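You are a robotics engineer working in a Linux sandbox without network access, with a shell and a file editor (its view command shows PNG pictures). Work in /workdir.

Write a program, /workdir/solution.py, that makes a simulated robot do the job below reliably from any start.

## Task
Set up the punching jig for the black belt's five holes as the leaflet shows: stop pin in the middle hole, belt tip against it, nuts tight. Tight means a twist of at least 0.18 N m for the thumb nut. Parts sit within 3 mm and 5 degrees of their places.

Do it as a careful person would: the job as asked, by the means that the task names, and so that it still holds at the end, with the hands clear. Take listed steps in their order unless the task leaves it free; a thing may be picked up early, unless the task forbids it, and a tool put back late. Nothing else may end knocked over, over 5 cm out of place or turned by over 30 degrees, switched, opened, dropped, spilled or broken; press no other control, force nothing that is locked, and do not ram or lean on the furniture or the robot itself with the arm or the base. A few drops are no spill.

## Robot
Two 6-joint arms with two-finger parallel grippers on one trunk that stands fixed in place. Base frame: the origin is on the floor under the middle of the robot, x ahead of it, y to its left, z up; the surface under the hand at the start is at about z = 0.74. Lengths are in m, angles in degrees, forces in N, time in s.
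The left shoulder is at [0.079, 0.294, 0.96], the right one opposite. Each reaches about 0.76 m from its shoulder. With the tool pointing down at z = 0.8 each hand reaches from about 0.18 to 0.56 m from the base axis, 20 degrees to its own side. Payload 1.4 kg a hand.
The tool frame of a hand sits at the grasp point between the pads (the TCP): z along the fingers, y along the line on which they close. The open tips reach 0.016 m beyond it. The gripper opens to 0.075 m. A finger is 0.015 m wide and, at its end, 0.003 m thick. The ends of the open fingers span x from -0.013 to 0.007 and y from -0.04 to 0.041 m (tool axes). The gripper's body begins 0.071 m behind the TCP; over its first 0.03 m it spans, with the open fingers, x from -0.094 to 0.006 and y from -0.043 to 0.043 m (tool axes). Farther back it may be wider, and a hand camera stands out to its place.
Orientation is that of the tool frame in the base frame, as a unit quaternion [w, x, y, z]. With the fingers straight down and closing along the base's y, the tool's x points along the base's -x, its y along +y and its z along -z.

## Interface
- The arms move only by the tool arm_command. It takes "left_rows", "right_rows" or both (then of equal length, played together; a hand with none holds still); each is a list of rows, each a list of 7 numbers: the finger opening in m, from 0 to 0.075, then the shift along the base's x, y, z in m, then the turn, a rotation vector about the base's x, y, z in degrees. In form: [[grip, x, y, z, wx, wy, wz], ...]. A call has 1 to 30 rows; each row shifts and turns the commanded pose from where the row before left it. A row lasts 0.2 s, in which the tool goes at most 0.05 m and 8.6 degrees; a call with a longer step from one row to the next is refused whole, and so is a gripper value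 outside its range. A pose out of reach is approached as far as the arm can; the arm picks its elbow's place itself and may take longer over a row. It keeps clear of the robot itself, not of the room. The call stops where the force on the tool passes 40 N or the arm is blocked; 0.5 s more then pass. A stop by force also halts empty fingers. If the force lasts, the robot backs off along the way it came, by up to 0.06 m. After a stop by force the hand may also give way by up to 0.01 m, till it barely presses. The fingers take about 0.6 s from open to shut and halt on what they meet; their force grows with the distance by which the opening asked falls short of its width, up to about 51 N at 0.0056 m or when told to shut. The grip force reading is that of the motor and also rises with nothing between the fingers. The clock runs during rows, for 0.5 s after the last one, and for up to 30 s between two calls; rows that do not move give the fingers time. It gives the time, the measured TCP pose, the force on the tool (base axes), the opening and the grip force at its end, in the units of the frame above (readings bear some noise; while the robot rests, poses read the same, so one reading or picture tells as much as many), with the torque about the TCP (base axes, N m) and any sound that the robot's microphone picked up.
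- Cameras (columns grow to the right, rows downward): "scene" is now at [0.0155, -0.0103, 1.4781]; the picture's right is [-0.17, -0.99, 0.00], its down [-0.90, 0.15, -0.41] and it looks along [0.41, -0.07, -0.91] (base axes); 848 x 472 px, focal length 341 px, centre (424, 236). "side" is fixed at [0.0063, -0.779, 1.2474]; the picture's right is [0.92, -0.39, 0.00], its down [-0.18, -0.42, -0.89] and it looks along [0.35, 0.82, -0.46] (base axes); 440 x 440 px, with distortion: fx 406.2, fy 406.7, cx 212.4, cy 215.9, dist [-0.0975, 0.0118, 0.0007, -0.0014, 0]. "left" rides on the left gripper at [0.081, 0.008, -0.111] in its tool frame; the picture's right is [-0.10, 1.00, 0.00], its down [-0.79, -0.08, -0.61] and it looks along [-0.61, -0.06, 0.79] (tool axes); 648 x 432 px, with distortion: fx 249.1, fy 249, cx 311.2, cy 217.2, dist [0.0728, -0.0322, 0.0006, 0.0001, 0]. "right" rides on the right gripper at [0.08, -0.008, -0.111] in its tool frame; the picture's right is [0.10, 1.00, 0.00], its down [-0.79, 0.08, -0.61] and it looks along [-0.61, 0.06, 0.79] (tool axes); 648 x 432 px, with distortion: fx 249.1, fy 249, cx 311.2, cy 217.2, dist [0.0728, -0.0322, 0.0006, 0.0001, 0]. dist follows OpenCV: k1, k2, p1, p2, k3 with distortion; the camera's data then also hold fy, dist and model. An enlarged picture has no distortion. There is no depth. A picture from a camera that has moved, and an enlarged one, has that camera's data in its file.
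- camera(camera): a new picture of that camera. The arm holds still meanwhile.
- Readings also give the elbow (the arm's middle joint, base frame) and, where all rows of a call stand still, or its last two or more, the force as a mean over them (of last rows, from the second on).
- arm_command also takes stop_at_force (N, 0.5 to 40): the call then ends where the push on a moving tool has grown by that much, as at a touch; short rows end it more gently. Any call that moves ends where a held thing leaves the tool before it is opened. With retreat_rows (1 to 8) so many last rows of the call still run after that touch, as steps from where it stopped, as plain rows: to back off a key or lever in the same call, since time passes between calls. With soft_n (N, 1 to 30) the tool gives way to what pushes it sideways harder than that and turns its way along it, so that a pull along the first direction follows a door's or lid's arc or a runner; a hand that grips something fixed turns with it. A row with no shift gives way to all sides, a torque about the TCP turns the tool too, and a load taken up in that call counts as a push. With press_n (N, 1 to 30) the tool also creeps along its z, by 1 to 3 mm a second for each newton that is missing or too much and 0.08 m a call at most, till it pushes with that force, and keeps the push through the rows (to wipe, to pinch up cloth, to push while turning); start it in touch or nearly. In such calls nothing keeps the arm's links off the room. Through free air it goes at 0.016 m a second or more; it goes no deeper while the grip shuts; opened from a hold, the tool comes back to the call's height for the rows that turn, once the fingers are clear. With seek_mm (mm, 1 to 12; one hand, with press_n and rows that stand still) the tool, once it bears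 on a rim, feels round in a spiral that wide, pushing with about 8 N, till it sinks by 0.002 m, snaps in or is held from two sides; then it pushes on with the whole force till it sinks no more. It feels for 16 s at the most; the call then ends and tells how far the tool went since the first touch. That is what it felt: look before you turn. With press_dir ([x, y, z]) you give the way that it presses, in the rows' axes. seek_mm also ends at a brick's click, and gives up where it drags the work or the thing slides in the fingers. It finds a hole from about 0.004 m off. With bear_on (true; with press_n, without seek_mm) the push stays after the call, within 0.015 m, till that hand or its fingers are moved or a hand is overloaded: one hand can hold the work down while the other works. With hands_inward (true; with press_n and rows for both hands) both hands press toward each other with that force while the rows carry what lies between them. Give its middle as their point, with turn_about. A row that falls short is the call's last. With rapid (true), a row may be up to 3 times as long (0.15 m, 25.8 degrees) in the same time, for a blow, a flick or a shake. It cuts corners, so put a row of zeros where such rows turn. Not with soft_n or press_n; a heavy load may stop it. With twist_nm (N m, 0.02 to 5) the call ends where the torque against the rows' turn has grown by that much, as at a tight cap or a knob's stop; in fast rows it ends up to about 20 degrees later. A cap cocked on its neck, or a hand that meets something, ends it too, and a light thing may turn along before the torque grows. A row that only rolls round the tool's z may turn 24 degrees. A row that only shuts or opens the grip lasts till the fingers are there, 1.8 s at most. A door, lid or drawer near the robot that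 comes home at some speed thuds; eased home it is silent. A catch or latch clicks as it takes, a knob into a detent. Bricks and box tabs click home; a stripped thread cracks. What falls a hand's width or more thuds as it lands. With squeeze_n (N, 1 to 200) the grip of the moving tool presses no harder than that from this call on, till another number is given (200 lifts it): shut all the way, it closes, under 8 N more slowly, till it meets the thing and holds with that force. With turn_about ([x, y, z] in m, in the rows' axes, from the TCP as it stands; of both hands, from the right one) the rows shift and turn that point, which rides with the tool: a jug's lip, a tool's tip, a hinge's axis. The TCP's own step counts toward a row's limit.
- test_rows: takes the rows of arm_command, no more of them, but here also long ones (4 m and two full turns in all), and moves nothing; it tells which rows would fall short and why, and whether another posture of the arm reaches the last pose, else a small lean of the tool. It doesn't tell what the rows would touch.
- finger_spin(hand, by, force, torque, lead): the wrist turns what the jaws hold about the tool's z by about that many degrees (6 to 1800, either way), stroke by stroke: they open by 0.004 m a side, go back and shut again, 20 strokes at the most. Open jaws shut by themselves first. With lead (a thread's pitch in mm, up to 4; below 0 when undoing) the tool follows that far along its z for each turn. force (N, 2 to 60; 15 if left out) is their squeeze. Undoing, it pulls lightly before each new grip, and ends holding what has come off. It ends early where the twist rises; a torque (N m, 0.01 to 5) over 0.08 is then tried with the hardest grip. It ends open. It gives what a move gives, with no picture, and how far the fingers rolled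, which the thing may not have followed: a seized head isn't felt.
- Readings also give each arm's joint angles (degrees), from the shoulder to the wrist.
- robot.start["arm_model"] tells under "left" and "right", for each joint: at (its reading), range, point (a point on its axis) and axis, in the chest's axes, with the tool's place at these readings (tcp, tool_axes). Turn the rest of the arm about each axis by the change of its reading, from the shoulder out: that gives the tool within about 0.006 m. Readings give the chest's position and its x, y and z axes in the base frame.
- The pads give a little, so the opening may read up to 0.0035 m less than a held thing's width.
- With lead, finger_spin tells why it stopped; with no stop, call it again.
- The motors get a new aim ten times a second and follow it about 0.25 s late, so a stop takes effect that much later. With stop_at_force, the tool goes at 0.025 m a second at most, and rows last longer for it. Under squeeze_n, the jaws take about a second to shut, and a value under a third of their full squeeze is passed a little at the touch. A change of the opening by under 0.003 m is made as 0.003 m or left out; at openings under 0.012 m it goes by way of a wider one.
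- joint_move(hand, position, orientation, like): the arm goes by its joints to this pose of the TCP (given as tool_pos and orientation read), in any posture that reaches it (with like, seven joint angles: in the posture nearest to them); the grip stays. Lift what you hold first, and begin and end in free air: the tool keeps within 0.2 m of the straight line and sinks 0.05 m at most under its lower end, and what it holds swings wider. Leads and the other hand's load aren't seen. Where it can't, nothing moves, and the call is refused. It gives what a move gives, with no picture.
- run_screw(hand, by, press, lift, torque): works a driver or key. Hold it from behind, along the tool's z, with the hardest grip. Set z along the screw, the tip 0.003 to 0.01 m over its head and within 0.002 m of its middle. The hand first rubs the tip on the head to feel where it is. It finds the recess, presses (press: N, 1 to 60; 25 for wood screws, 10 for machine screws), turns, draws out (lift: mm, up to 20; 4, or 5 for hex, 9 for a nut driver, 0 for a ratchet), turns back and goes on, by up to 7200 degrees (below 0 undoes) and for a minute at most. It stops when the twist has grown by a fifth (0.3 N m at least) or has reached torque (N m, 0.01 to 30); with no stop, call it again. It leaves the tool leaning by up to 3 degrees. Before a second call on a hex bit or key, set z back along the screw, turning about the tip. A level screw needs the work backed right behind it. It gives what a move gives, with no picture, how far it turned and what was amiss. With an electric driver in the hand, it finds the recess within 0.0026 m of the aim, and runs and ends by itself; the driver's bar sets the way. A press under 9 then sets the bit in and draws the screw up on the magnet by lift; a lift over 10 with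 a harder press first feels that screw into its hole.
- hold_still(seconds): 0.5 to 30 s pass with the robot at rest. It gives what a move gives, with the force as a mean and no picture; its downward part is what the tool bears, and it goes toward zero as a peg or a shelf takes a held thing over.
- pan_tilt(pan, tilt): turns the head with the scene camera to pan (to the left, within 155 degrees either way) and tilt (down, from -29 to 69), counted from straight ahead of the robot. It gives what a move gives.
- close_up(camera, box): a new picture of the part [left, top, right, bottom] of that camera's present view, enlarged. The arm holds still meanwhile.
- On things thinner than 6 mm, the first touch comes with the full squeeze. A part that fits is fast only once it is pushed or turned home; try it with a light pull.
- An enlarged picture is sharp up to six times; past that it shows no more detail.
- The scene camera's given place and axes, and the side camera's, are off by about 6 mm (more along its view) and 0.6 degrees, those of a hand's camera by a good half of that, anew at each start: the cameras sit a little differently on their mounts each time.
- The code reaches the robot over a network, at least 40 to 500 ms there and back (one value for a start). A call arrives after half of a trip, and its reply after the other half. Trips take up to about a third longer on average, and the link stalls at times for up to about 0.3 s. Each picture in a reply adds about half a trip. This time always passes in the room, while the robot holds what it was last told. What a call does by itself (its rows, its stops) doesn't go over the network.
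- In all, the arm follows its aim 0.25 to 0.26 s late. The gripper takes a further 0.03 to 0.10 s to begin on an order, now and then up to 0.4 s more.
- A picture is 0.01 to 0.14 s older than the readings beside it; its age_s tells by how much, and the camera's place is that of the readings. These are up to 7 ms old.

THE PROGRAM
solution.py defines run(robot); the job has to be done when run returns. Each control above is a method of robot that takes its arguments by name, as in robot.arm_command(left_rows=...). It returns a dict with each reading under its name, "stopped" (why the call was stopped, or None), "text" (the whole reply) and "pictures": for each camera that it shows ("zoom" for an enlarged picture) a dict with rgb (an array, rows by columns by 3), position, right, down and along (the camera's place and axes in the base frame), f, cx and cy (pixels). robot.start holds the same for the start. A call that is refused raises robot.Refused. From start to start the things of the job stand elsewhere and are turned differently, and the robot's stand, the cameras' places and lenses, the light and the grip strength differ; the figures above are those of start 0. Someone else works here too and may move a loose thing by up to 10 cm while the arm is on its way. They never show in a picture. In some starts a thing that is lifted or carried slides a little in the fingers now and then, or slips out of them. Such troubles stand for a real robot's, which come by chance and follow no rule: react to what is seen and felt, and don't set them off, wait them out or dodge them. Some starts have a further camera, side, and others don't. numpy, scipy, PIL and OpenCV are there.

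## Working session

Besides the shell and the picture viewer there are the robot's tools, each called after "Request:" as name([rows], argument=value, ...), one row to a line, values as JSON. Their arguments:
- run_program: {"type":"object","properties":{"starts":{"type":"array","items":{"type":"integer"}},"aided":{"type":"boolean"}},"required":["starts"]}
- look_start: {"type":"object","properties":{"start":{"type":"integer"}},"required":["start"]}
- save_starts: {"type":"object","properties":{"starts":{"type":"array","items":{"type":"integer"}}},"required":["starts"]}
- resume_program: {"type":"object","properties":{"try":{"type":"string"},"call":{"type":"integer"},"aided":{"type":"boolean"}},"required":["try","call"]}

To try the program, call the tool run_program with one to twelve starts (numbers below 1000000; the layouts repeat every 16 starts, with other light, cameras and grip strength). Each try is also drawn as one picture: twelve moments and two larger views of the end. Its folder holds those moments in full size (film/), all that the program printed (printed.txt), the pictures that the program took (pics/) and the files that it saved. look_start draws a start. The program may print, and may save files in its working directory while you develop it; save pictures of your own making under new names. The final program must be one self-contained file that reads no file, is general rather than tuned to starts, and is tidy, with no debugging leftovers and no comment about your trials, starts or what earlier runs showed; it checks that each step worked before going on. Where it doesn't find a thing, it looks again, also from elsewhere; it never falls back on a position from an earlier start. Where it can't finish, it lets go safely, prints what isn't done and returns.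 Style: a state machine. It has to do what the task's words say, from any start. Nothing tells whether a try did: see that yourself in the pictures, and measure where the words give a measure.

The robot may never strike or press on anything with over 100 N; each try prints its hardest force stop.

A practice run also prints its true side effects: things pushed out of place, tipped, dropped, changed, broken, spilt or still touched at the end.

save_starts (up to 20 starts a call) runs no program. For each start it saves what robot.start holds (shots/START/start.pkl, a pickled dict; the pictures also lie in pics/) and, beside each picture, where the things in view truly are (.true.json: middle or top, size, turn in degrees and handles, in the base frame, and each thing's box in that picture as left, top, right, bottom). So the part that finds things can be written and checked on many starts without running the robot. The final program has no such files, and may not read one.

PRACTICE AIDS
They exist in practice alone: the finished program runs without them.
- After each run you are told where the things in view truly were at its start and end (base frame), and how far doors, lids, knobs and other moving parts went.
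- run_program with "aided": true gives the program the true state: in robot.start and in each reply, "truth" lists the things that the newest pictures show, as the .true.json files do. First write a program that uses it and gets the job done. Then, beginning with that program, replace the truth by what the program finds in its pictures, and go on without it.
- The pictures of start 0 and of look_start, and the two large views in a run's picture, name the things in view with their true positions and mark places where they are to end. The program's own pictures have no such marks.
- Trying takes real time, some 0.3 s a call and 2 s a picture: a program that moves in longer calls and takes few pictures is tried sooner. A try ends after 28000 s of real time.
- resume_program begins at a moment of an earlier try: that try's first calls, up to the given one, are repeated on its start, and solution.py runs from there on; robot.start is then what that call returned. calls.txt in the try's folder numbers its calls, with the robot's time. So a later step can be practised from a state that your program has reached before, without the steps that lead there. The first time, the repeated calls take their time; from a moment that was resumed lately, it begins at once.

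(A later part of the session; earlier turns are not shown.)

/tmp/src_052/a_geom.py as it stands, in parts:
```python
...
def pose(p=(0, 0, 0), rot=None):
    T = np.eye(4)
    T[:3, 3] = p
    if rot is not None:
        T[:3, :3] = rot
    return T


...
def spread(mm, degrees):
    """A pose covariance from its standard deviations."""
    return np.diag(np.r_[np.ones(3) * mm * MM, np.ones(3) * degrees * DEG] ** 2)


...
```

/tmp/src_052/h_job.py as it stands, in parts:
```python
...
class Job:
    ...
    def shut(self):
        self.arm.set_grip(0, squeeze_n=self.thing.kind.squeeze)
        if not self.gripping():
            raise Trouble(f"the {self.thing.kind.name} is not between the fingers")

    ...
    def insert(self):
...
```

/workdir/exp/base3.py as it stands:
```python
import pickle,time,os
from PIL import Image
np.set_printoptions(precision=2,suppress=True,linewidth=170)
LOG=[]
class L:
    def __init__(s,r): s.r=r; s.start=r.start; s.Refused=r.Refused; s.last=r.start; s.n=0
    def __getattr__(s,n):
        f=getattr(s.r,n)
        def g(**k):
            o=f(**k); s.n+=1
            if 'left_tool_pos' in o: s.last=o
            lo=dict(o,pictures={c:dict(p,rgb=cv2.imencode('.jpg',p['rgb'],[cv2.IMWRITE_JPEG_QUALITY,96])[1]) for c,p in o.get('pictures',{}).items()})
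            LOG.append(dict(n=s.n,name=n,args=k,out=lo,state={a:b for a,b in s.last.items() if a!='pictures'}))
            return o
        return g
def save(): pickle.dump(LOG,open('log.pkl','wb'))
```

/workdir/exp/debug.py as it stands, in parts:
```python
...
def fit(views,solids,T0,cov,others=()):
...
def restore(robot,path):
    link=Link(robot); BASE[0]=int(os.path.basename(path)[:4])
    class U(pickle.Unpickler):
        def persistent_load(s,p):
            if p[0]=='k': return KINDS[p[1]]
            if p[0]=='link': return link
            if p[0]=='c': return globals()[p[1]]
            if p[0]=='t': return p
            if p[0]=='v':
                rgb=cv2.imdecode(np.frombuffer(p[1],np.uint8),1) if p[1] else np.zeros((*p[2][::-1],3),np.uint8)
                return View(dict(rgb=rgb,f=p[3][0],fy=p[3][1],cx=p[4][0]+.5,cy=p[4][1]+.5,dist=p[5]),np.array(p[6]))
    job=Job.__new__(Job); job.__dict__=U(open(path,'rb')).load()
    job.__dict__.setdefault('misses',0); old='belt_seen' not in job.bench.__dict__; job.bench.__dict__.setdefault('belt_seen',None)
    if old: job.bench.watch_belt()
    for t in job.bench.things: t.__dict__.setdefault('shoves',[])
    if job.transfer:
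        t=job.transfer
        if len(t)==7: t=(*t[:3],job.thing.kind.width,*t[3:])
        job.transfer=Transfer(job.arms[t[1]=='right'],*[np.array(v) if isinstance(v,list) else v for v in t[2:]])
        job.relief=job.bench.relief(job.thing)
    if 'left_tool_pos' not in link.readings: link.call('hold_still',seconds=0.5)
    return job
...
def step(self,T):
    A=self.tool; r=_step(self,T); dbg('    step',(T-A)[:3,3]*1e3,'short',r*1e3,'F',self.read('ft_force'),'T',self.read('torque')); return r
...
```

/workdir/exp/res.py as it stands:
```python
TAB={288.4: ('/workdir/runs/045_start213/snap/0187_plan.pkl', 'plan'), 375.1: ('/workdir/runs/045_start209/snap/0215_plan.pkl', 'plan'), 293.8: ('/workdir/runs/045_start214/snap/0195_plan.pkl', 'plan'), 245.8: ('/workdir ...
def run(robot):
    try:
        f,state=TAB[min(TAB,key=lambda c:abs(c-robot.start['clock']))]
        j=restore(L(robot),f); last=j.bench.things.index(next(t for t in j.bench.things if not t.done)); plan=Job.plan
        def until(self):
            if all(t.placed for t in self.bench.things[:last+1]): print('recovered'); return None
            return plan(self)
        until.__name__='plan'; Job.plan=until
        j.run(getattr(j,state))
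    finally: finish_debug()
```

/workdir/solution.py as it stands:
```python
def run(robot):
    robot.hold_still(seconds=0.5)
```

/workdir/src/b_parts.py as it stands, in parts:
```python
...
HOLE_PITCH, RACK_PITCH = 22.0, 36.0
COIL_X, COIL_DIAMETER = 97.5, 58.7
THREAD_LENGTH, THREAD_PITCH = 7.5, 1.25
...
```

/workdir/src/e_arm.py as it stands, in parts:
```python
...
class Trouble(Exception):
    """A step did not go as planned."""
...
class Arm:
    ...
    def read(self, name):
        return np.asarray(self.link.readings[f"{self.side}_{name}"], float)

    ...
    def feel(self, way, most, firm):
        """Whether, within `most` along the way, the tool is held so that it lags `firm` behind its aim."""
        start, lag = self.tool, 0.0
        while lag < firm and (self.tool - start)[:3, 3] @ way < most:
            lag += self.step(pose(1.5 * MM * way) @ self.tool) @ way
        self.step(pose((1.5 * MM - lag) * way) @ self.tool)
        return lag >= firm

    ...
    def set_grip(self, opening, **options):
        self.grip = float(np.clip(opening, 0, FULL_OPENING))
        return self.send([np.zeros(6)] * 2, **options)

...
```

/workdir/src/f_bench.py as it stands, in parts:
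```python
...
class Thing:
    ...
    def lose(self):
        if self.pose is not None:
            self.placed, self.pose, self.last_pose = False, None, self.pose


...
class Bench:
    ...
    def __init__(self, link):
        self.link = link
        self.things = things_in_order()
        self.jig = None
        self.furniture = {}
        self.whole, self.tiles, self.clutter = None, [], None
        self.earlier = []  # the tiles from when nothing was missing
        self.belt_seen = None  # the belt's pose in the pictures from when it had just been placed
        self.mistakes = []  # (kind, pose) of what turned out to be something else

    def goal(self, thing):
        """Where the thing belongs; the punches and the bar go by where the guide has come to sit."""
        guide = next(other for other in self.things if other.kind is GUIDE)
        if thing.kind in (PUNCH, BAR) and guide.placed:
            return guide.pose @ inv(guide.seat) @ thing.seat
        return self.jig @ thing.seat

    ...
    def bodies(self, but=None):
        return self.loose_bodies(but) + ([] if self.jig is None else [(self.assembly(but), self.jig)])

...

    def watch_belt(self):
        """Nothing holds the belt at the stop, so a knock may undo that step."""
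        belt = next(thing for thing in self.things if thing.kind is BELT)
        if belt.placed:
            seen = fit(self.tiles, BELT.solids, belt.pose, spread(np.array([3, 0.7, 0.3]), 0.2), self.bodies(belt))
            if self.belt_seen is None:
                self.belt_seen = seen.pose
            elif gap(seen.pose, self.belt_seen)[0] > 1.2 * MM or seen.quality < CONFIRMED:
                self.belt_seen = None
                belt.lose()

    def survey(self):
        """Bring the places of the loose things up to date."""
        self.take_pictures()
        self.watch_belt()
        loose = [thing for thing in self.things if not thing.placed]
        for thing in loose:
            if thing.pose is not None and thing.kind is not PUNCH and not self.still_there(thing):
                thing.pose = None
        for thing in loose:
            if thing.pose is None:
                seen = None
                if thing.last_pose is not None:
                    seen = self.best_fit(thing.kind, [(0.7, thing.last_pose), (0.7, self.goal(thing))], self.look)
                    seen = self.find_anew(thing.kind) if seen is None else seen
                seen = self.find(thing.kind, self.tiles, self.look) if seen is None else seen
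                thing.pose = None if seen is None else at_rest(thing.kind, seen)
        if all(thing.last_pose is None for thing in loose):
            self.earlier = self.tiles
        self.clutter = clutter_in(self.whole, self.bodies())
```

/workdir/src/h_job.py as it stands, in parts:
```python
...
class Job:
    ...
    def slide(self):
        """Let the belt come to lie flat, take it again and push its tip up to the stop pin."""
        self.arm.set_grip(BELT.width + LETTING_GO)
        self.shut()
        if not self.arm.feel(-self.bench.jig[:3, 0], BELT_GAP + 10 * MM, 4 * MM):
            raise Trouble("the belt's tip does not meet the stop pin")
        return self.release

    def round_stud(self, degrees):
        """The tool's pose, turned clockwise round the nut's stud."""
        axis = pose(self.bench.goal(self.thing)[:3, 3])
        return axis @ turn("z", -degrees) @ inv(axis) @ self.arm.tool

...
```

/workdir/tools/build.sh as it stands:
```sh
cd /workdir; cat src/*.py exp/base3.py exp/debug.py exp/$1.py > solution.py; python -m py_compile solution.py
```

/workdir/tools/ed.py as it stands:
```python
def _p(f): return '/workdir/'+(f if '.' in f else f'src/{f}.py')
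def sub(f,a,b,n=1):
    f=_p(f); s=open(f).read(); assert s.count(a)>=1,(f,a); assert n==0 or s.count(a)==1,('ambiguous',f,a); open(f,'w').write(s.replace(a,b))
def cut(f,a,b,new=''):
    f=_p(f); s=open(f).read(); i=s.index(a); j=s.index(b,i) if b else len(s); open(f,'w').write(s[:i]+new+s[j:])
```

```bash
cd /workdir && python - <<'E'
import sys; sys.path.insert(0,'tools')
from ed import *
sub('b_parts','COIL_X, COIL_DIAMETER = 97.5, 58.7','COIL_X, COIL_DIAMETER = 96.6, 58.7')
sub('f_bench','''        self.belt_seen = None  # the belt's pose in the pictures from when it had just been placed
''','''        self.belt_limit = None  # how far short of the stop the belt may seem, once it has been seen there
''')
cut('f_bench','    def watch_belt(self):','    def survey(self):','''    def watch_belt(self):
        """Nothing holds the belt at the stop: it may spring back when it is let go, or be knocked back."""
        belt = next(thing for thing in self.things if thing.kind is BELT)
        if belt.placed:
            seen = fit(self.tiles, BELT.solids, belt.pose, spread(np.array([3, 0.7, 0.3]), 0.2), self.bodies(belt))
            short = (inv(self.goal(belt)) @ seen.pose)[0, 3]
            if short < (self.belt_limit or min(1 + 0.3 * belt.tries, 2.5) * MM) and seen.quality > CONFIRMED:
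                self.belt_limit = self.belt_limit or max(short, 0) + 1.2 * MM
            else:
                print("survey: the belt's tip is not against the stop pin")
                self.belt_limit, belt.pose, belt.tries = None, seen.pose, belt.tries + 1
                belt.lose()

''')
cut('h_job','        self.arm.set_grip(BELT.width + LETTING_GO)\n','    def round_stud','''        arm, way = self.arm, -self.bench.jig[:3, 0]
        arm.set_grip(BELT.width + LETTING_GO)
        self.shut()
        if not arm.feel(way, BELT_GAP + 10 * MM, 4 * MM):
            raise Trouble("the belt's tip does not meet the stop pin")
        if arm.read("ft_force") @ way < -1.5:  # let go under load, it would spring back
            arm.step(pose(-MM * way) @ arm.tool)
        return self.release

''')
sub('exp/debug.py',"old='belt_seen' not in job.bench.__dict__; job.bench.__dict__.setdefault('belt_seen',None)\n    if old: job.bench.watch_belt()","job.bench.__dict__.setdefault('belt_limit',None)")
E
show(){ awk -v a=$2 -v b=$3 '$1>=a && $1<=b' runs/052_start$1/debug.txt | grep -v " step \|settle\|S nut q0.00" | cut -c1-150; echo; }; show 230 178 232; show 226 815 870; show 235 165 212
```

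```text
179   lower -> 0.5 off [ 0.16 -0.36  0.46]
182   fit 76 H belt q0.96 106 [-0.03  1.07 -0.28  0.11 -0.22  0.02]
182    grip 0.0249 32.0 None Tz -0.01
182 == carry belt t=288
183    TROUBLE the right arm was stopped: stopped in row 5 (right hand): the held thing left the tool; the commanded pose is now the measured one
183 == recover belt t=292
186 == survey belt t=297
192   fit 81 S belt q0.82 242 [ 1.31  0.53 -1.82  0.31 -0.17  0.73]
193   fit 82 S belt q0.17 185 [-2.47  0.43 -0.33  0.05  0.   -3.57]
193   guesses belt ['0.70@0.252,-0.096', '0.70@0.395,-0.082'] -> [ 0.25 -0.1   0.77]
193 == plan belt t=305
195    plan right tilt -10 pinch [97.5  0.  10. ] open 0.039 final True [63. 46. 86. 56. -5. 28.] [  8.  26. 116.  37.  10. -99.]
195 == approach belt t=305
199   fit 83 H belt q0.90 105 [-1.17  0.11  0.66 -0.16 -0.01  0.15]
199   fit 84 H belt q0.90 132 [-1.15  0.02  0.9  -0.17 -0.06  7.14]
199   fit 85 H belt q0.90 105 [-1.16  0.11  0.67 -0.16 -0.01 -6.84]
202   fit 86 H belt q0.87 117 [-0.2   0.62  0.38 -0.13  0.02  0.06]
202 == grasp belt t=322
209   lower -> 0.2 off [-0.74 -0.38  0.25]
212   fit 87 H belt q1.00 81 [-0.01  0.7   0.68 -0.12 -0.06  0.03]
212    grip 0.0249 34.2 None Tz 0.03
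212 == carry belt t=333
212    TROUBLE the right arm has no clear way
212 == recover belt t=333
212 == carry belt t=333
212    TROUBLE the right arm has no clear way
212 == recover belt t=333
212 == carry belt t=333
212    TROUBLE the right arm has no clear way
212 == recover belt t=333
212 == carry belt t=333
214 == insert belt t=344
223   lower -> 0.0 off [-0.8  -0.26  0.52]
223 == release belt t=353
226 == survey belt t=358
232 == plan belt t=369

815   fit 194 S belt q0.87 135 [ 0.51  0.34  0.03  0.05 -0.02 -0.07]
815 == plan punch t=1262
817    plan right tilt -0 pinch [ 0.  0. 20.] open 0.024 final True [ -34.   49.   74.   58.   -0. -101.] [  8.  23. 112.  45.  -0. -97.]
817 == approach punch t=1262
820   fit 196 H punch q0.79 202 [ 5.29 -9.04  4.44 -1.   -0.65 -0.1 ]
820   fit 197 H punch q0.79 202 [ 5.27 -9.06  4.37 -0.99 -0.65 -0.12]
820   fit 198 H punch q0.78 202 [ 5.28 -9.05  4.37 -0.98 -0.66 -0.11]
824   fit 199 H punch q0.16 246 [ 2.34 -0.94 -0.2  -0.17 -0.09  0.  ]
824    TROUBLE the punch is not where it was
824 == recover punch t=1276
827 == survey punch t=1280
832   fit 200 S belt q0.87 135 [ 0.52  0.37  0.03  0.05 -0.02 -0.07]
833   fit 202 S punch q0.20 84 [ 0.22  1.4  -0.07 -0.01  0.    0.  ]
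834   fit 203 S punch q0.94 80 [ 0.22 -0.27  0.01  0.05  0.01 -0.  ]
834   guesses punch ['0.70@0.470,-0.525', '0.70@0.395,-0.213'] -> [ 0.47 -0.53  0.78]
834 == plan punch t=1286
836    plan right tilt -0 pinch [ 0.  0. 20.] open 0.024 final True [-24.  49.  73.  58.   0.  99.] [  8.  23. 112.  45.  -0. -97.]
836 == approach punch t=1286
839   fit 204 H punch q0.80 183 [ 7.62 -3.86  4.13  0.06 -1.09  0.05]
839   fit 205 H punch q0.80 183 [ 7.62 -3.87  4.15  0.06 -1.09  0.04]
839   fit 206 H punch q0.80 183 [ 7.62 -3.86  4.13  0.06 -1.1   0.06]
845   fit 207 H punch q0.11 232 [-2.22  2.33  0.54 -0.1   0.43  0.  ]
845    TROUBLE the punch is not where it was
845 == recover punch t=1304
848 == survey punch t=1308
854   fit 208 S belt q0.87 134 [ 0.49  0.31  0.03  0.04 -0.01 -0.06]
855   fit 210 S punch q0.19 84 [ 0.25  1.26 -0.05 -0.   -0.    0.  ]
856   fit 211 S punch q0.91 80 [ 0.04 -0.04 -0.08  0.04  0.02  0.  ]
856   guesses punch ['0.70@0.470,-0.525', '0.70@0.395,-0.213'] -> [ 0.47 -0.53  0.78]
856 == plan punch t=1316
858    plan right tilt -0 pinch [ 0.  0. 20.] open 0.024 final True [-34.  52.  68.  60.   0. -86.] [  8.  23. 112.  45.  -0. -97.]
858 == approach punch t=1316
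861   fit 212 H punch q0.89 200 [-0.7  -3.25  0.97 -0.16 -0.04  0.  ]
861   fit 213 H punch q0.89 200 [-0.7  -3.24  0.97 -0.15 -0.04 -0.  ]
861   fit 214 H punch q0.90 200 [-0.7  -3.24  0.98 -0.16 -0.06  0.  ]
867   fit 215 H punch q0.84 242 [ 0.13  0.25 -0.08 -0.12 -0.05 -0.  ]
868 == grasp punch t=1335

168   fit 74 S pin q0.00 0 [0. 0. 0. 0. 0. 0.]
168 == plan stop pin t=255
170    plan left tilt -43 pinch [2.5 0.  4. ] open 0.03 final True [-59.  54.  91. -11.  -1.  -1.] [ -8.  69.  62.  68. -39.  61.]
170 == approach stop pin t=255
174   fit 80 H pin q0.00 0 [0. 0. 0. 0. 0. 0.]
174   fit 81 H pin q0.00 0 [0. 0. 0. 0. 0. 0.]
174   fit 82 H pin q0.00 0 [0. 0. 0. 0. 0. 0.]
174   fit 83 H pin q0.00 0 [0. 0. 0. 0. 0. 0.]
174   fit 84 H pin q0.00 0 [0. 0. 0. 0. 0. 0.]
174   fit 85 H pin q0.00 0 [0. 0. 0. 0. 0. 0.]
174   fit 86 H pin q0.00 0 [0. 0. 0. 0. 0. 0.]
174   fit 87 H pin q0.00 0 [0. 0. 0. 0. 0. 0.]
174   fit 88 H pin q0.00 0 [0. 0. 0. 0. 0. 0.]
174   fit 89 H pin q0.00 0 [0. 0. 0. 0. 0. 0.]
174   fit 90 H pin q0.00 0 [0. 0. 0. 0. 0. 0.]
174   fit 91 H pin q0.00 0 [0. 0. 0. 0. 0. 0.]
174   fit 92 H pin q0.00 0 [0. 0. 0. 0. 0. 0.]
174   fit 93 H pin q0.00 0 [0. 0. 0. 0. 0. 0.]
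174   fit 94 H pin q0.00 0 [0. 0. 0. 0. 0. 0.]
174   fit 95 H pin q0.00 0 [0. 0. 0. 0. 0. 0.]
174   fit 96 H pin q0.00 0 [0. 0. 0. 0. 0. 0.]
174   fit 97 H pin q0.00 0 [0. 0. 0. 0. 0. 0.]
174    TROUBLE the stop pin is not where it was
174 == recover stop pin t=270
177 == survey stop pin t=275
184   fit 103 S pin q0.25 94 [-3.17  3.23 -0.36 -0.02 -0.02  0.  ]
185   fit 104 S pin q0.90 118 [ 1.62  0.76 -0.43 -0.08 -0.05  1.49]
185   guesses stop pin ['0.70@0.360,-0.200', '0.70@0.444,0.100'] -> [ 0.36 -0.2   0.75]
185 == plan stop pin t=288
187    plan left tilt -43 pinch [2.5 0.  4. ] open 0.03 final True [-59.  54.  90. -11.   0.   0.] [ -8.  69.  62.  68. -39.  61.]
187 == approach stop pin t=288
191   fit 105 H pin q0.00 0 [0. 0. 0. 0. 0. 0.]
191   fit 106 H pin q0.00 0 [0. 0. 0. 0. 0. 0.]
191   fit 107 H pin q0.00 0 [0. 0. 0. 0. 0. 0.]
191   fit 108 H pin q0.13 81 [ -0.42 -14.37   1.99  -0.04  -0.02   0.19]
191   fit 109 H pin q0.00 0 [0. 0. 0. 0. 0. 0.]
191   fit 110 H pin q0.00 0 [0. 0. 0. 0. 0. 0.]
191   fit 111 H pin q0.00 0 [0. 0. 0. 0. 0. 0.]
191   fit 112 H pin q0.00 0 [0. 0. 0. 0. 0. 0.]
191   fit 113 H pin q0.00 0 [0. 0. 0. 0. 0. 0.]
191   fit 114 H pin q0.14 77 [ -0.22 -13.74   2.    -0.03  -0.02  -0.2 ]
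191   fit 115 H pin q0.00 0 [0. 0. 0. 0. 0. 0.]
191   fit 116 H pin q0.00 0 [0. 0. 0. 0. 0. 0.]
191   fit 117 H pin q0.00 0 [0. 0. 0. 0. 0. 0.]
191   fit 118 H pin q0.00 0 [0. 0. 0. 0. 0. 0.]
191   fit 119 H pin q0.00 0 [0. 0. 0. 0. 0. 0.]
191   fit 120 H pin q0.13 87 [ -0.56 -14.71   1.85  -0.03  -0.02  -1.2 ]
191   fit 121 H pin q0.00 0 [0. 0. 0. 0. 0. 0.]
191   fit 122 H pin q0.00 0 [0. 0. 0. 0. 0. 0.]
191    TROUBLE the stop pin is not where it was
191 == recover stop pin t=305
194 == survey stop pin t=310
201   fit 128 S pin q0.22 94 [-3.19  3.65 -0.37 -0.02 -0.01  0.  ]
202   fit 129 S pin q0.91 118 [-0.02 -0.02 -0.54 -0.12 -0.07 -0.56]
202   guesses stop pin ['0.70@0.362,-0.199', '0.70@0.444,0.100'] -> [ 0.36 -0.2   0.75]
202 == plan stop pin t=323
204    plan right tilt 90 pinch [0. 0. 3.] open 0.03 final False [ 27.  29. 124.  27.  -0.  94.] [ 22.  19. 142.  20.  -0.  98.]
204 == approach stop pin t=323
208   fit 130 H pin q0.70 267 [-2.71 -1.43 -2.21 -0.35 -0.21  0.49]
208   fit 131 H pin q0.38 238 [-6.98  5.55 -2.39  0.11  0.07  0.6 ]
208   fit 132 H pin q0.70 267 [-7.   -4.   -2.21 -0.35 -0.21  0.49]
208   fit 133 H pin q0.38 238 [-11.26   2.97  -2.36   0.11   0.07   0.57]
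208   fit 134 H pin q0.70 267 [ 1.58  1.14 -2.21 -0.35 -0.21  0.49]
208   fit 135 H pin q0.38 238 [-2.7   8.12 -2.41  0.12  0.07  0.6 ]
208   fit 136 H pin q0.70 267 [-2.72 -1.44 -2.21 -0.37 -0.17  7.41]
208   fit 137 H pin q0.37 238 [-6.92  5.51 -2.21  0.13  0.06  7.43]
208   fit 138 H pin q0.70 267 [-7.29 -3.47 -2.21 -0.37 -0.17  7.41]
208   fit 139 H pin q0.37 238 [-11.5    3.49  -2.23   0.12   0.05   7.43]
208   fit 140 H pin q0.70 267 [ 1.85  0.59 -2.22 -0.37 -0.17  7.4 ]
208   fit 141 H pin q0.37 238 [-2.37  7.56 -2.28  0.12  0.05  7.45]
208   fit 142 H pin q0.70 267 [-2.7  -1.43 -2.21 -0.32 -0.25 -6.44]
208   fit 143 H pin q0.39 238 [-7.03  5.56 -2.47  0.1   0.08 -6.26]
208   fit 144 H pin q0.70 267 [-6.64 -4.5  -2.21 -0.32 -0.25 -6.43]
208   fit 145 H pin q0.39 238 [-10.97   2.48  -2.44   0.1    0.08  -6.26]
208   fit 146 H pin q0.70 267 [ 1.24  1.64 -2.21 -0.32 -0.25 -6.44]
208   fit 147 H pin q0.39 238 [-3.1   8.65 -2.5   0.09  0.07 -6.24]
```

```bash
cd /workdir && ls && wc -l src/*.py && cat tools/build.sh && cat tools/multi.py
```

```text
__pycache__
debug.txt
exp
fits
pics
runs
shots
solution.py
src
start0
tools
   244 src/a_geom.py
   162 src/b_parts.py
   340 src/c_vision.py
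    75 src/d_kin.py
   267 src/e_arm.py
   263 src/f_bench.py
   273 src/g_plan.py
   495 src/h_job.py
  2119 total
cd /workdir; cat src/*.py exp/base3.py exp/debug.py exp/$1.py > solution.py; python -m py_compile solution.py
"""multi.py RUN:SNAP ... : debug build that resumes from whichever snapshot fits, and stops once the thing in hand is done"""
import sys,glob,pickle,os
tab={}
for a in sys.argv[1:]:
    run,snap=a.split(':'); f=glob.glob(f'/workdir/runs/{run}/snap/{snap}*')[0]; b=os.path.basename(f)
    L=pickle.load(open(f'/workdir/runs/{run}/log.pkl','rb')); first=int(open(f'/workdir/runs/{run}/debug.txt').readline().split()[0])
    tab[float(L[int(b[:4])-1-first]['state']['clock'])]=(f,b[5:-4]); print(run,int(b[:4]),b[5:-4])
open('/workdir/exp/res.py','w').write(f'''TAB={tab!r}
def run(robot):
    try:
        f,state=TAB[min(TAB,key=lambda c:abs(c-robot.start['clock']))]
        j=restore(L(robot),f); last=j.bench.things.index(next(t for t in j.bench.things if not t.done)); plan=Job.plan
        def until(self):
            if all(t.placed for t in self.bench.things[:last+1]): print('recovered'); return None
            return plan(self)
        until.__name__='plan'; Job.plan=until
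        j.run(getattr(j,state))
    finally: finish_debug()
''')
os.system('sh /workdir/tools/build.sh res')
```

```bash
cd /workdir && cat src/a_geom.py src/b_parts.py
```

```text
"""Sets up the punching jig for the black belt, in the leaflet's order: pad, stop pin, belt, guide,
two thumb nuts, five punches, striking bar.

The jig and its parts are found by fitting their edges to the cameras' pictures, and the same fits tell each
arm how far its readings are off. The state machine, Job, goes through these states:

    prepare -> calibrate -> anchor -> survey -> plan
    plan -> approach -> grasp -> carry -> align -> insert -> release -> check -> survey    to place a part
                 insert -> slide -> release           the belt is pushed up to the stop pin
                 insert -> start_thread -> release    a nut is started on its stud
    plan -> reach_nut -> stroke <-> regrip, stroke -> tighten -> survey                    to screw a nut down
    plan -> scout -> plan                             to look for a part from elsewhere
    plan -> shove -> survey                           to free a part that no grip can get at
    any trouble -> recover (at last, let_go)          to try again, put the part back or look anew
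    plan -> report                                    at the end; it prints what isn't done
"""
import copy
import functools
import itertools
import re
from collections import namedtuple

import cv2
import numpy as np
from scipy.spatial import ConvexHull
from scipy.spatial.transform import Rotation

MM = 0.001
DEG = np.pi / 180
TABLE = 0.74
UP = np.array([0.0, 0.0, 1.0])

norm = np.linalg.norm
inv = np.linalg.inv


# ---------------------------------------------------------------- poses

def pose(p=(0, 0, 0), rot=None):
    T = np.eye(4)
    T[:3, 3] = p
    if rot is not None:
        T[:3, :3] = rot
    return T


def shift(x=0.0, y=0.0, z=0.0):
    return pose((x, y, z))


def raised(T, height):
    return shift(z=height) @ T


def rotation(vector):
    return cv2.Rodrigues(np.asarray(vector, float))[0]


def rotation_vector(rot):
    return Rotation.from_matrix(rot).as_rotvec()


def turn(axis, degrees):
    return pose(rot=rotation(np.eye(3)["xyz".index(axis)] * degrees * DEG))


def nudge(step):
    """The pose of a small step given as (shift, rotation vector)."""
    return pose(step[:3], rotation(step[3:]))


def step_of(T):
    return np.r_[T[:3, 3], rotation_vector(T[:3, :3])]


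def carry_step(T):
    """The matrix that takes a step in the frame T to the frame in which T is given."""
    A = np.zeros((6, 6))
    A[:3, :3] = A[3:, 3:] = T[:3, :3]
    A[:3, 3:] = np.cross(T[:3, 3], T[:3, :3], axisb=0, axisc=0)
    return A


def apply(T, points):
    return np.asarray(points) @ T[:3, :3].T + T[:3, 3]


def unit(v):
    return v / np.maximum(norm(v, axis=-1, keepdims=True), 1e-12)


def heading(T):
    return np.arctan2(T[1, 0], T[0, 0]) / DEG


def on_its_side(T):
    return abs(T[2, 2]) < 0.5


def gap(A, B):
    """Distance in m and angle in degrees between two poses."""
    return norm(A[:3, 3] - B[:3, 3]), norm(rotation_vector(A[:3, :3].T @ B[:3, :3])) / DEG


def blend(A, B, share):
    rot = rotation(share * rotation_vector(B[:3, :3] @ A[:3, :3].T)) @ A[:3, :3]
    return pose(A[:3, 3] + share * (B[:3, 3] - A[:3, 3]), rot)


def spread(mm, degrees):
    """A pose covariance from its standard deviations."""
    return np.diag(np.r_[np.ones(3) * mm * MM, np.ones(3) * degrees * DEG] ** 2)


# ---------------------------------------------------------------- shapes (sizes in mm)

class Solid:
    """A convex piece of one material, with the straight edges that a camera may see."""

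    at = np.eye(4)
    flat = False  # a mere mark on another piece's face
    sunk = 0.0  # how far behind that face it still shows

    def __init__(self, corners, material, lines=()):
        self.corners = np.asarray(corners, float) * MM
        self.material = material
        self.lines = [(np.array(a) * MM, np.array(b) * MM) for a, b in lines]
        planes = ConvexHull(self.corners).equations
        self.planes = planes[np.unique(planes.round(6) + 0.0, axis=0, return_index=True)[1]]
        self.middle = (self.corners.min(0) + self.corners.max(0)) / 2
        self.radius = norm(self.corners - self.middle, axis=1).max()

    def edges(self, eye, spacing):
        """Points along the edges, and the edges' directions there."""
        return sample_lines(self.lines, spacing)

    def moved(self, T):
        other = copy.copy(self)
        other.corners, other.middle = apply(T, self.corners), apply(T, self.middle)
        other.lines = [apply(T, line) for line in self.lines]
        other.planes, other.at = self.planes @ inv(T), T @ self.at
        return other

    def holds(self, points, margin):
        """For each point: whether it lies in the solid, grown by the margin."""
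        return np.all(points @ self.planes[:, :3].T + self.planes[:, 3] < margin, axis=1)

    def skin(self, spacing):
        """Points all over the surface."""
        found = []
        for a, b, c in self.corners[ConvexHull(self.corners).simplices]:
            u, v = (np.linspace(0, 1, int(max(lengths) / spacing) + 2)
                    for lengths in ((norm(b - a), norm(c - a)), (norm(c - b),)))
            found.append((a + u[:, None, None] * (b - a + v[:, None] * (c - b))).reshape(-1, 3))
        found = np.vstack(found)
        return np.vstack([self.corners, found[np.unique((found / spacing).round(), axis=0, return_index=True)[1]]])


class Round(Solid):
    """A cylinder or cone frustum round the z of the frame `at`."""

    def __init__(self, x, y, z0, z1, d0, d1, material, at=np.eye(4)):
        self.at = at @ shift(x * MM, y * MM)
        self.rims = [(z0 * MM, d0 * MM / 2), (z1 * MM, d1 * MM / 2)]
        corners = np.vstack([self.rim(z, r, 16)[0] for z, r in self.rims])
        super().__init__(corners / MM, material)

    def rim(self, z, r, count):
        a = np.arange(count) * 2 * np.pi / count
        points = np.c_[r * np.cos(a), r * np.sin(a), np.full(count, z)]
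        return apply(self.at, points), np.c_[-np.sin(a), np.cos(a), 0 * a] @ self.at[:3, :3].T

    def edges(self, eye, spacing):
        rims = self.rims[1:] if self.flat else self.rims
        found = [self.rim(z, r, max(10, int(2 * np.pi * r / spacing))) for z, r in rims]
        (z0, r0), (z1, r1) = self.rims
        e = apply(inv(self.at), eye)
        reach = (r0 + (r1 - r0) * (e[2] - z0) / (z1 - z0)) / max(np.hypot(e[0], e[1]), 1e-9)
        if not self.flat and abs(reach) < 1:
            angles = np.arctan2(e[1], e[0]) + np.arccos(reach) * np.array([-1, 1])
            found.append(sample_lines(
                [apply(self.at, [[r * np.cos(a), r * np.sin(a), z] for z, r in self.rims]) for a in angles], spacing))
        return np.vstack([f[0] for f in found]), np.vstack([f[1] for f in found])


def sample_lines(lines, spacing):
    points, directions = [np.zeros((0, 3))], [np.zeros((0, 3))]
    for a, b in lines:
        count = int(norm(b - a) / spacing)
        points.append(a + (b - a) * ((np.arange(count) + 0.5) / max(count, 1))[:, None])
        directions.append(np.tile(unit(b - a), (count, 1)))
    return np.vstack(points), np.vstack(directions)


def prism(outline, z0, z1, material):
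    low, high = ([(x, y, z) for x, y in outline] for z in (z0, z1))
    lines = [(ring[i - 1], ring[i]) for ring in (low, high) for i in range(len(ring))] + list(zip(low, high))
    return Solid(low + high, material, lines)


def box(x0, x1, y0, y1, z0, z1, material):
    return prism([(x0, y0), (x1, y0), (x1, y1), (x0, y1)], z0, z1, material)


def mark(x, y, z, diameter, material, at=np.eye(4), depth=0.0):
    """A round spot on a face, or that far under it."""
    spot = Round(x, y, z - depth - 0.1, z - depth + 0.05, diameter, diameter, material, at)
    spot.flat, spot.sunk = True, 1.8 * depth * MM
    return spot


def bore(x, y, z, mouth, diameter):
    """The look of a chamfered hole."""
    return [mark(x, y, z, mouth, "bevel"), mark(x, y, z, diameter, "hole", depth=(mouth - diameter) / 2)]


def lathe(x, y, profile, material):
    """A turned piece from its (height, diameter) profile."""
    return [Round(x, y, z0, z1, d0, d1, material) for (z0, d0), (z1, d1) in zip(profile, profile[1:]) if z1 > z0]


def cast(eye, rays, bodies):
    """Distance, material and normal of what each ray meets first; the table lies behind all."""
    depth = np.where(rays[:, 2] < -1e-6, (TABLE - 0.03 - eye[2]) / np.minimum(rays[:, 2], -1e-6), 9.0)
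    depth = np.maximum(depth, 0.5)
    material = np.full(len(rays), "wood", object)
    normal = np.tile(UP, (len(rays), 1))
    for solids, T in bodies:
        origin, local = apply(inv(T), eye), rays @ T[:3, :3]
        for solid in solids:
            to = solid.middle - origin
            near = np.flatnonzero((local @ to) ** 2 > to @ to - solid.radius ** 2)
            if not len(near):
                continue
            slope = local[near] @ solid.planes[:, :3].T
            slope[np.abs(slope) < 1e-9] = 1e-9
            t = -(solid.planes[:, :3] @ origin + solid.planes[:, 3]) / slope
            entries = np.where(slope < 0, t, -np.inf)
            entry = entries.max(1)
            hit = (entry < np.where(slope > 0, t, np.inf).min(1)) & (entry > 0) & (entry - solid.sunk < depth[near])
            index = near[hit]
            depth[index], material[index] = entry[hit] - solid.sunk, solid.material
            normal[index] = solid.planes[entries[hit].argmax(1), :3] @ T[:3, :3].T
    return depth, material, normal


# ---------------------------------------------------------------- the jig and its parts (sizes in mm)
# The jig's x runs along the channel from the stop to the belt's coil; its origin lies on the table
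# under the pad's middle. Each part's frame is its middle, with the jig's axes when it is in place.

PLATE_TOP, BED_TOP, BLOCK_TOP, STUD_TOP = 10.0, 20.1, 24.1, 61.4
STUDS = ((-60.0, 31.0), (60.0, -31.0))
STOP_X = -114.0
HOLE_PITCH, RACK_PITCH = 22.0, 36.0
COIL_X, COIL_DIAMETER = 96.6, 58.7
THREAD_LENGTH, THREAD_PITCH = 7.5, 1.25
FIRST_TURN = 30  # degrees by which a nut is started on its thread before it is let go
TIGHT_ENOUGH, TIGHT = 0.24, 0.33  # N m on a nut: the least that is accepted, and what is aimed for
IDLE_TWIST = 0.05  # what the wrist's friction adds to the reading
EASEL_SLOPE = 2.4  # a leaflet rises no more steeply than this
SIGNS = (-1, 1)


def jig_solids():
    solids = [box(-144.7, 159.6, -49.8, 49.8, 2, PLATE_TOP, "green"),
              box(-145.1, -66.3, -13.2, 13.2, PLATE_TOP, BED_TOP, "steel"),
              box(66.3, 84.9, -13.2, 13.2, PLATE_TOP, BED_TOP, "steel"),
              box(84.9, 154.8, -22, 22, PLATE_TOP, BED_TOP, "steel")]
    for a, b in itertools.product(SIGNS, SIGNS):
        solids.append(box(30.1 * a, 84.9 * a, 14 * b, 45.8 * b, PLATE_TOP, BLOCK_TOP, "green"))
        solids.append(mark(7 + 139 * a, 37 * b, PLATE_TOP + 0.7, 7.8, "steel"))
    for x, y in STUDS:
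        solids += lathe(x, y, [(BLOCK_TOP, 7.7), (STUD_TOP - 2.8, 7.7), (STUD_TOP, 6)], "steel")
    for k in (-1, 0, 1):
        solids += bore(STOP_X + 16 * k, 0, BED_TOP, 9.8, 8.2)
    return solids


def guide_solids():
    solids = [box(-75, 75, -12, 12, -14, 14, "steel")]
    for x, y in STUDS:
        s = np.sign(x)
        solids += [box(46 * s, 75 * s, -12 * s, -44 * s, -14, 14, "steel"), *bore(x, y, 14, 11, 9)]
    for k in range(-2, 3):
        solids += bore(HOLE_PITCH * k, 0, 14, 12.6, 10.8)
    return solids


def belt_solids():
    half = [(-126, 2.3), (-117.6, 8.2), (-104.6, 12.5), (COIL_X, 12.5)]
    coil = shift(COIL_X * MM, 0, 0.3 * MM) @ turn("x", 90)
    return [prism(half + [(x, -y) for x, y in half[::-1]], -30, -26.6, "black"),
            Round(0, 0, -12.5, 12.5, COIL_DIAMETER, COIL_DIAMETER, "black", coil)]


def nut_solids():
    solids = lathe(0, 0, [(-7, 17.5), (-2.6, 17.5), (-2.6, 25.7), (6.2, 25.8), (7, 24.95)], "brass")
    return solids + [mark(0, 0, 7, 10.35, "brass bore", face) for face in (np.eye(4), turn("x", 180))]


def pin_solids():
    return (lathe(0, 0, [(-14, 6), (-13, 7.6), (-5, 7.6)], "steel")
            + lathe(0, 0, [(-5, 16), (11, 16), (14, 13)], "red") + [mark(0, 0, 14, 13, "red top")])


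def punch_solids():
    return (lathe(0, 0, [(-36, 5), (-28, 10.1), (34.7, 10.1)], "rod") + lathe(0, 0, [(34.7, 10.1), (36, 7.65)], "steel")
            + [mark(0, 0, 36, 3.85, "hole")])


class Kind:
    """What is known of a sort of thing before it is seen.

    rests: how it may lie on the table, the steadiest first. turns: the turns about its z that leave it the same.
    width: its size between the fingers, which close along its y. pinches: (x, z) of the places
    to take it by, the best first. entry: how far it goes down from the first touch to its seat.
    """

    def __init__(self, name, solids, colour, rests, turns=(0,), width=0, pinches=(), entry=0, squeeze=200):
        self.name, self.solids, self.colour, self.rests = name, solids, colour, rests
        self.turns = [turn("z", angle) for angle in turns]
        self.round = len(self.turns) > 2
        self.width, self.entry, self.squeeze = width * MM, entry * MM, squeeze
        self.pinches = [np.array([x, 0, z]) * MM for x, z in pinches]
        self.skin = np.vstack([solid.skin(4 * MM) for solid in solids if not solid.flat])


def upright(height):
    return shift(z=height * MM)


def lying(height):
    return upright(height) @ turn("y", 90)


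HALF_TURNS, ALL_TURNS = (0, 180), range(0, 360, 15)
END_OVER = turn("y", 180)
JIG = Kind("jig", jig_solids(), "green", [upright(0)])
RACK = Kind("rack", [box(-98, 98, -19, 19, 0, 35.5, "walnut")], "walnut", [upright(0)], HALF_TURNS)
HOLDER = Kind("holder", [box(-26, 26, -19, 19, 0, 15.8, "walnut")], "walnut", [upright(0)], HALF_TURNS)
PAD = Kind("pad", [box(-65, 65, -12.5, 12.5, -4.6, 4.6, "blue")], "blue", [upright(5)], HALF_TURNS,
           25, [(x, z) for xs in ((0, -8, 8), (-40, 40)) for z in (2.5, 4, 5.5) for x in xs], 10)
PIN = Kind("stop pin", pin_solids(), "red", [lying(8), upright(14), upright(14) @ END_OVER], ALL_TURNS,
           16, [(0, 3), (0, 6), (-2.5, 4), (2.5, 4), (-2.5, 8), (2.5, 8)], 9)
BELT = Kind("belt", belt_solids(), "black", [upright(30), *(upright(12.5) @ turn("x", 90 * s) for s in SIGNS)], (0,),
            25, [(COIL_X, 10), (COIL_X, 18)], 4, 35)
GUIDE = Kind("guide", guide_solids(), "steel", [upright(14), upright(30.8) @ turn("x", 90) @ turn("z", 14.8)],
             HALF_TURNS, 24, [(0, -3), (0, 3)], 37.5)
NUT = Kind("thumb nut", nut_solids(), "brass", [upright(7), lying(13), upright(7) @ END_OVER], ALL_TURNS,
           26, [(0, 1.5), (0, 3), (0, 4.5), (0, 6), (4.5, 4.5)], 9.5)
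PUNCH = Kind("punch", punch_solids(), "rod", [lying(5)], ALL_TURNS, 10,
             [(0, 20), (0, 24), (0, 28)] + [(x, 24) for x in (-2.5, 2.5, -5, 5)], 29)
BAR = Kind("striking bar", [box(-56, 56, -11, 11, -9, 9, "black")], "black", [upright(9)], HALF_TURNS,
           22, [(0, 0), (0, 3), (0, 5)], 8)


# ---------------------------------------------------------------- the hand (sizes in mm, tool frame)

FULL_OPENING = 0.075
FINGER_FRONT = 6.1
# z, x of the back edge, thickness
FINGER_BLADE = ((16, -6.4, 2.74), (-11.35, -26.8, 7.68), (-45, -40.4, 21.8))
FINGER_BULK = ((16, -7, 3), (-11.35, -28, 8), (-27, -45, 14), (-39, -61, 20), (-46, -77, 23), (-50, -99, 26),
               (-64, -99, 26))
PINCH = np.array([-1.0, 0.0, 11.0]) * MM  # the middle of the pads' ends


def finger_solids(opening, material="hand", sections=FINGER_BULK):
    solids, inner = [], opening / MM / 2 + 0.13
    for s in SIGNS:
        rings = [[(FINGER_FRONT, s * inner, z), (FINGER_FRONT, s * (inner + thick), z),
                  (back, s * (inner + thick), z), (back, s * inner, z)] for z, back, thick in sections]
        for a, b in zip(rings, rings[1:]):
            tip = [(a[0], a[1]), (a[0], a[3])] if a is rings[0] else []
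            solids.append(Solid(a + b, material, [(a[1], b[1]), (a[3], b[3])] + tip))
    return solids


def hand_solids(opening):
    return finger_solids(opening) + [box(-97, 6, -45, 45, -90, -58, "hand")]


def hand_skins():
    """Points on the right finger, shut, and on the rest of the hand with some room round it."""
    finger = np.vstack([solid.skin((2.5 if k == 0 else 7) * MM) for k, solid in enumerate(finger_solids(0)[6:])])
    body = [box(-101, 9, -47, 47, -92, -58, "hand"), box(-15, 75, -16, 16, -135, -108, "hand"),
            box(60, 108, -28, 28, -142, -98, "hand"), box(-90, 2, -46, 46, -260, -92, "hand")]
    return finger, np.vstack([solid.skin(spacing * MM) for solid, spacing in zip(body, (8, 12, 10, 22))])


FINGER_SKIN, BODY_SKIN = hand_skins()


@functools.cache
def hand_skin(opening):
    finger = FINGER_SKIN + (0, opening / 2, 0)
    return np.vstack([finger, finger * (1, -1, 1), BODY_SKIN])


OPEN_HAND, SHUT_HAND = hand_skin(FULL_OPENING), hand_skin(0)
# the motor that stands out from the wrist, in the frame of the wrist's first joint
WRIST_SKIN = Round(74, 0, 30, 95, 68, 68, "hand", turn("y", 90)).skin(8 * MM)

# the slab that the arms stand on, in the base frame
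TRUNK = [box(-100, 166, -440, 440, 820, 880, "hand")]
TRUNK_EDGE, TRUNK_SIDE, TRUNK_TOP = TRUNK[0].corners.max(0)
```

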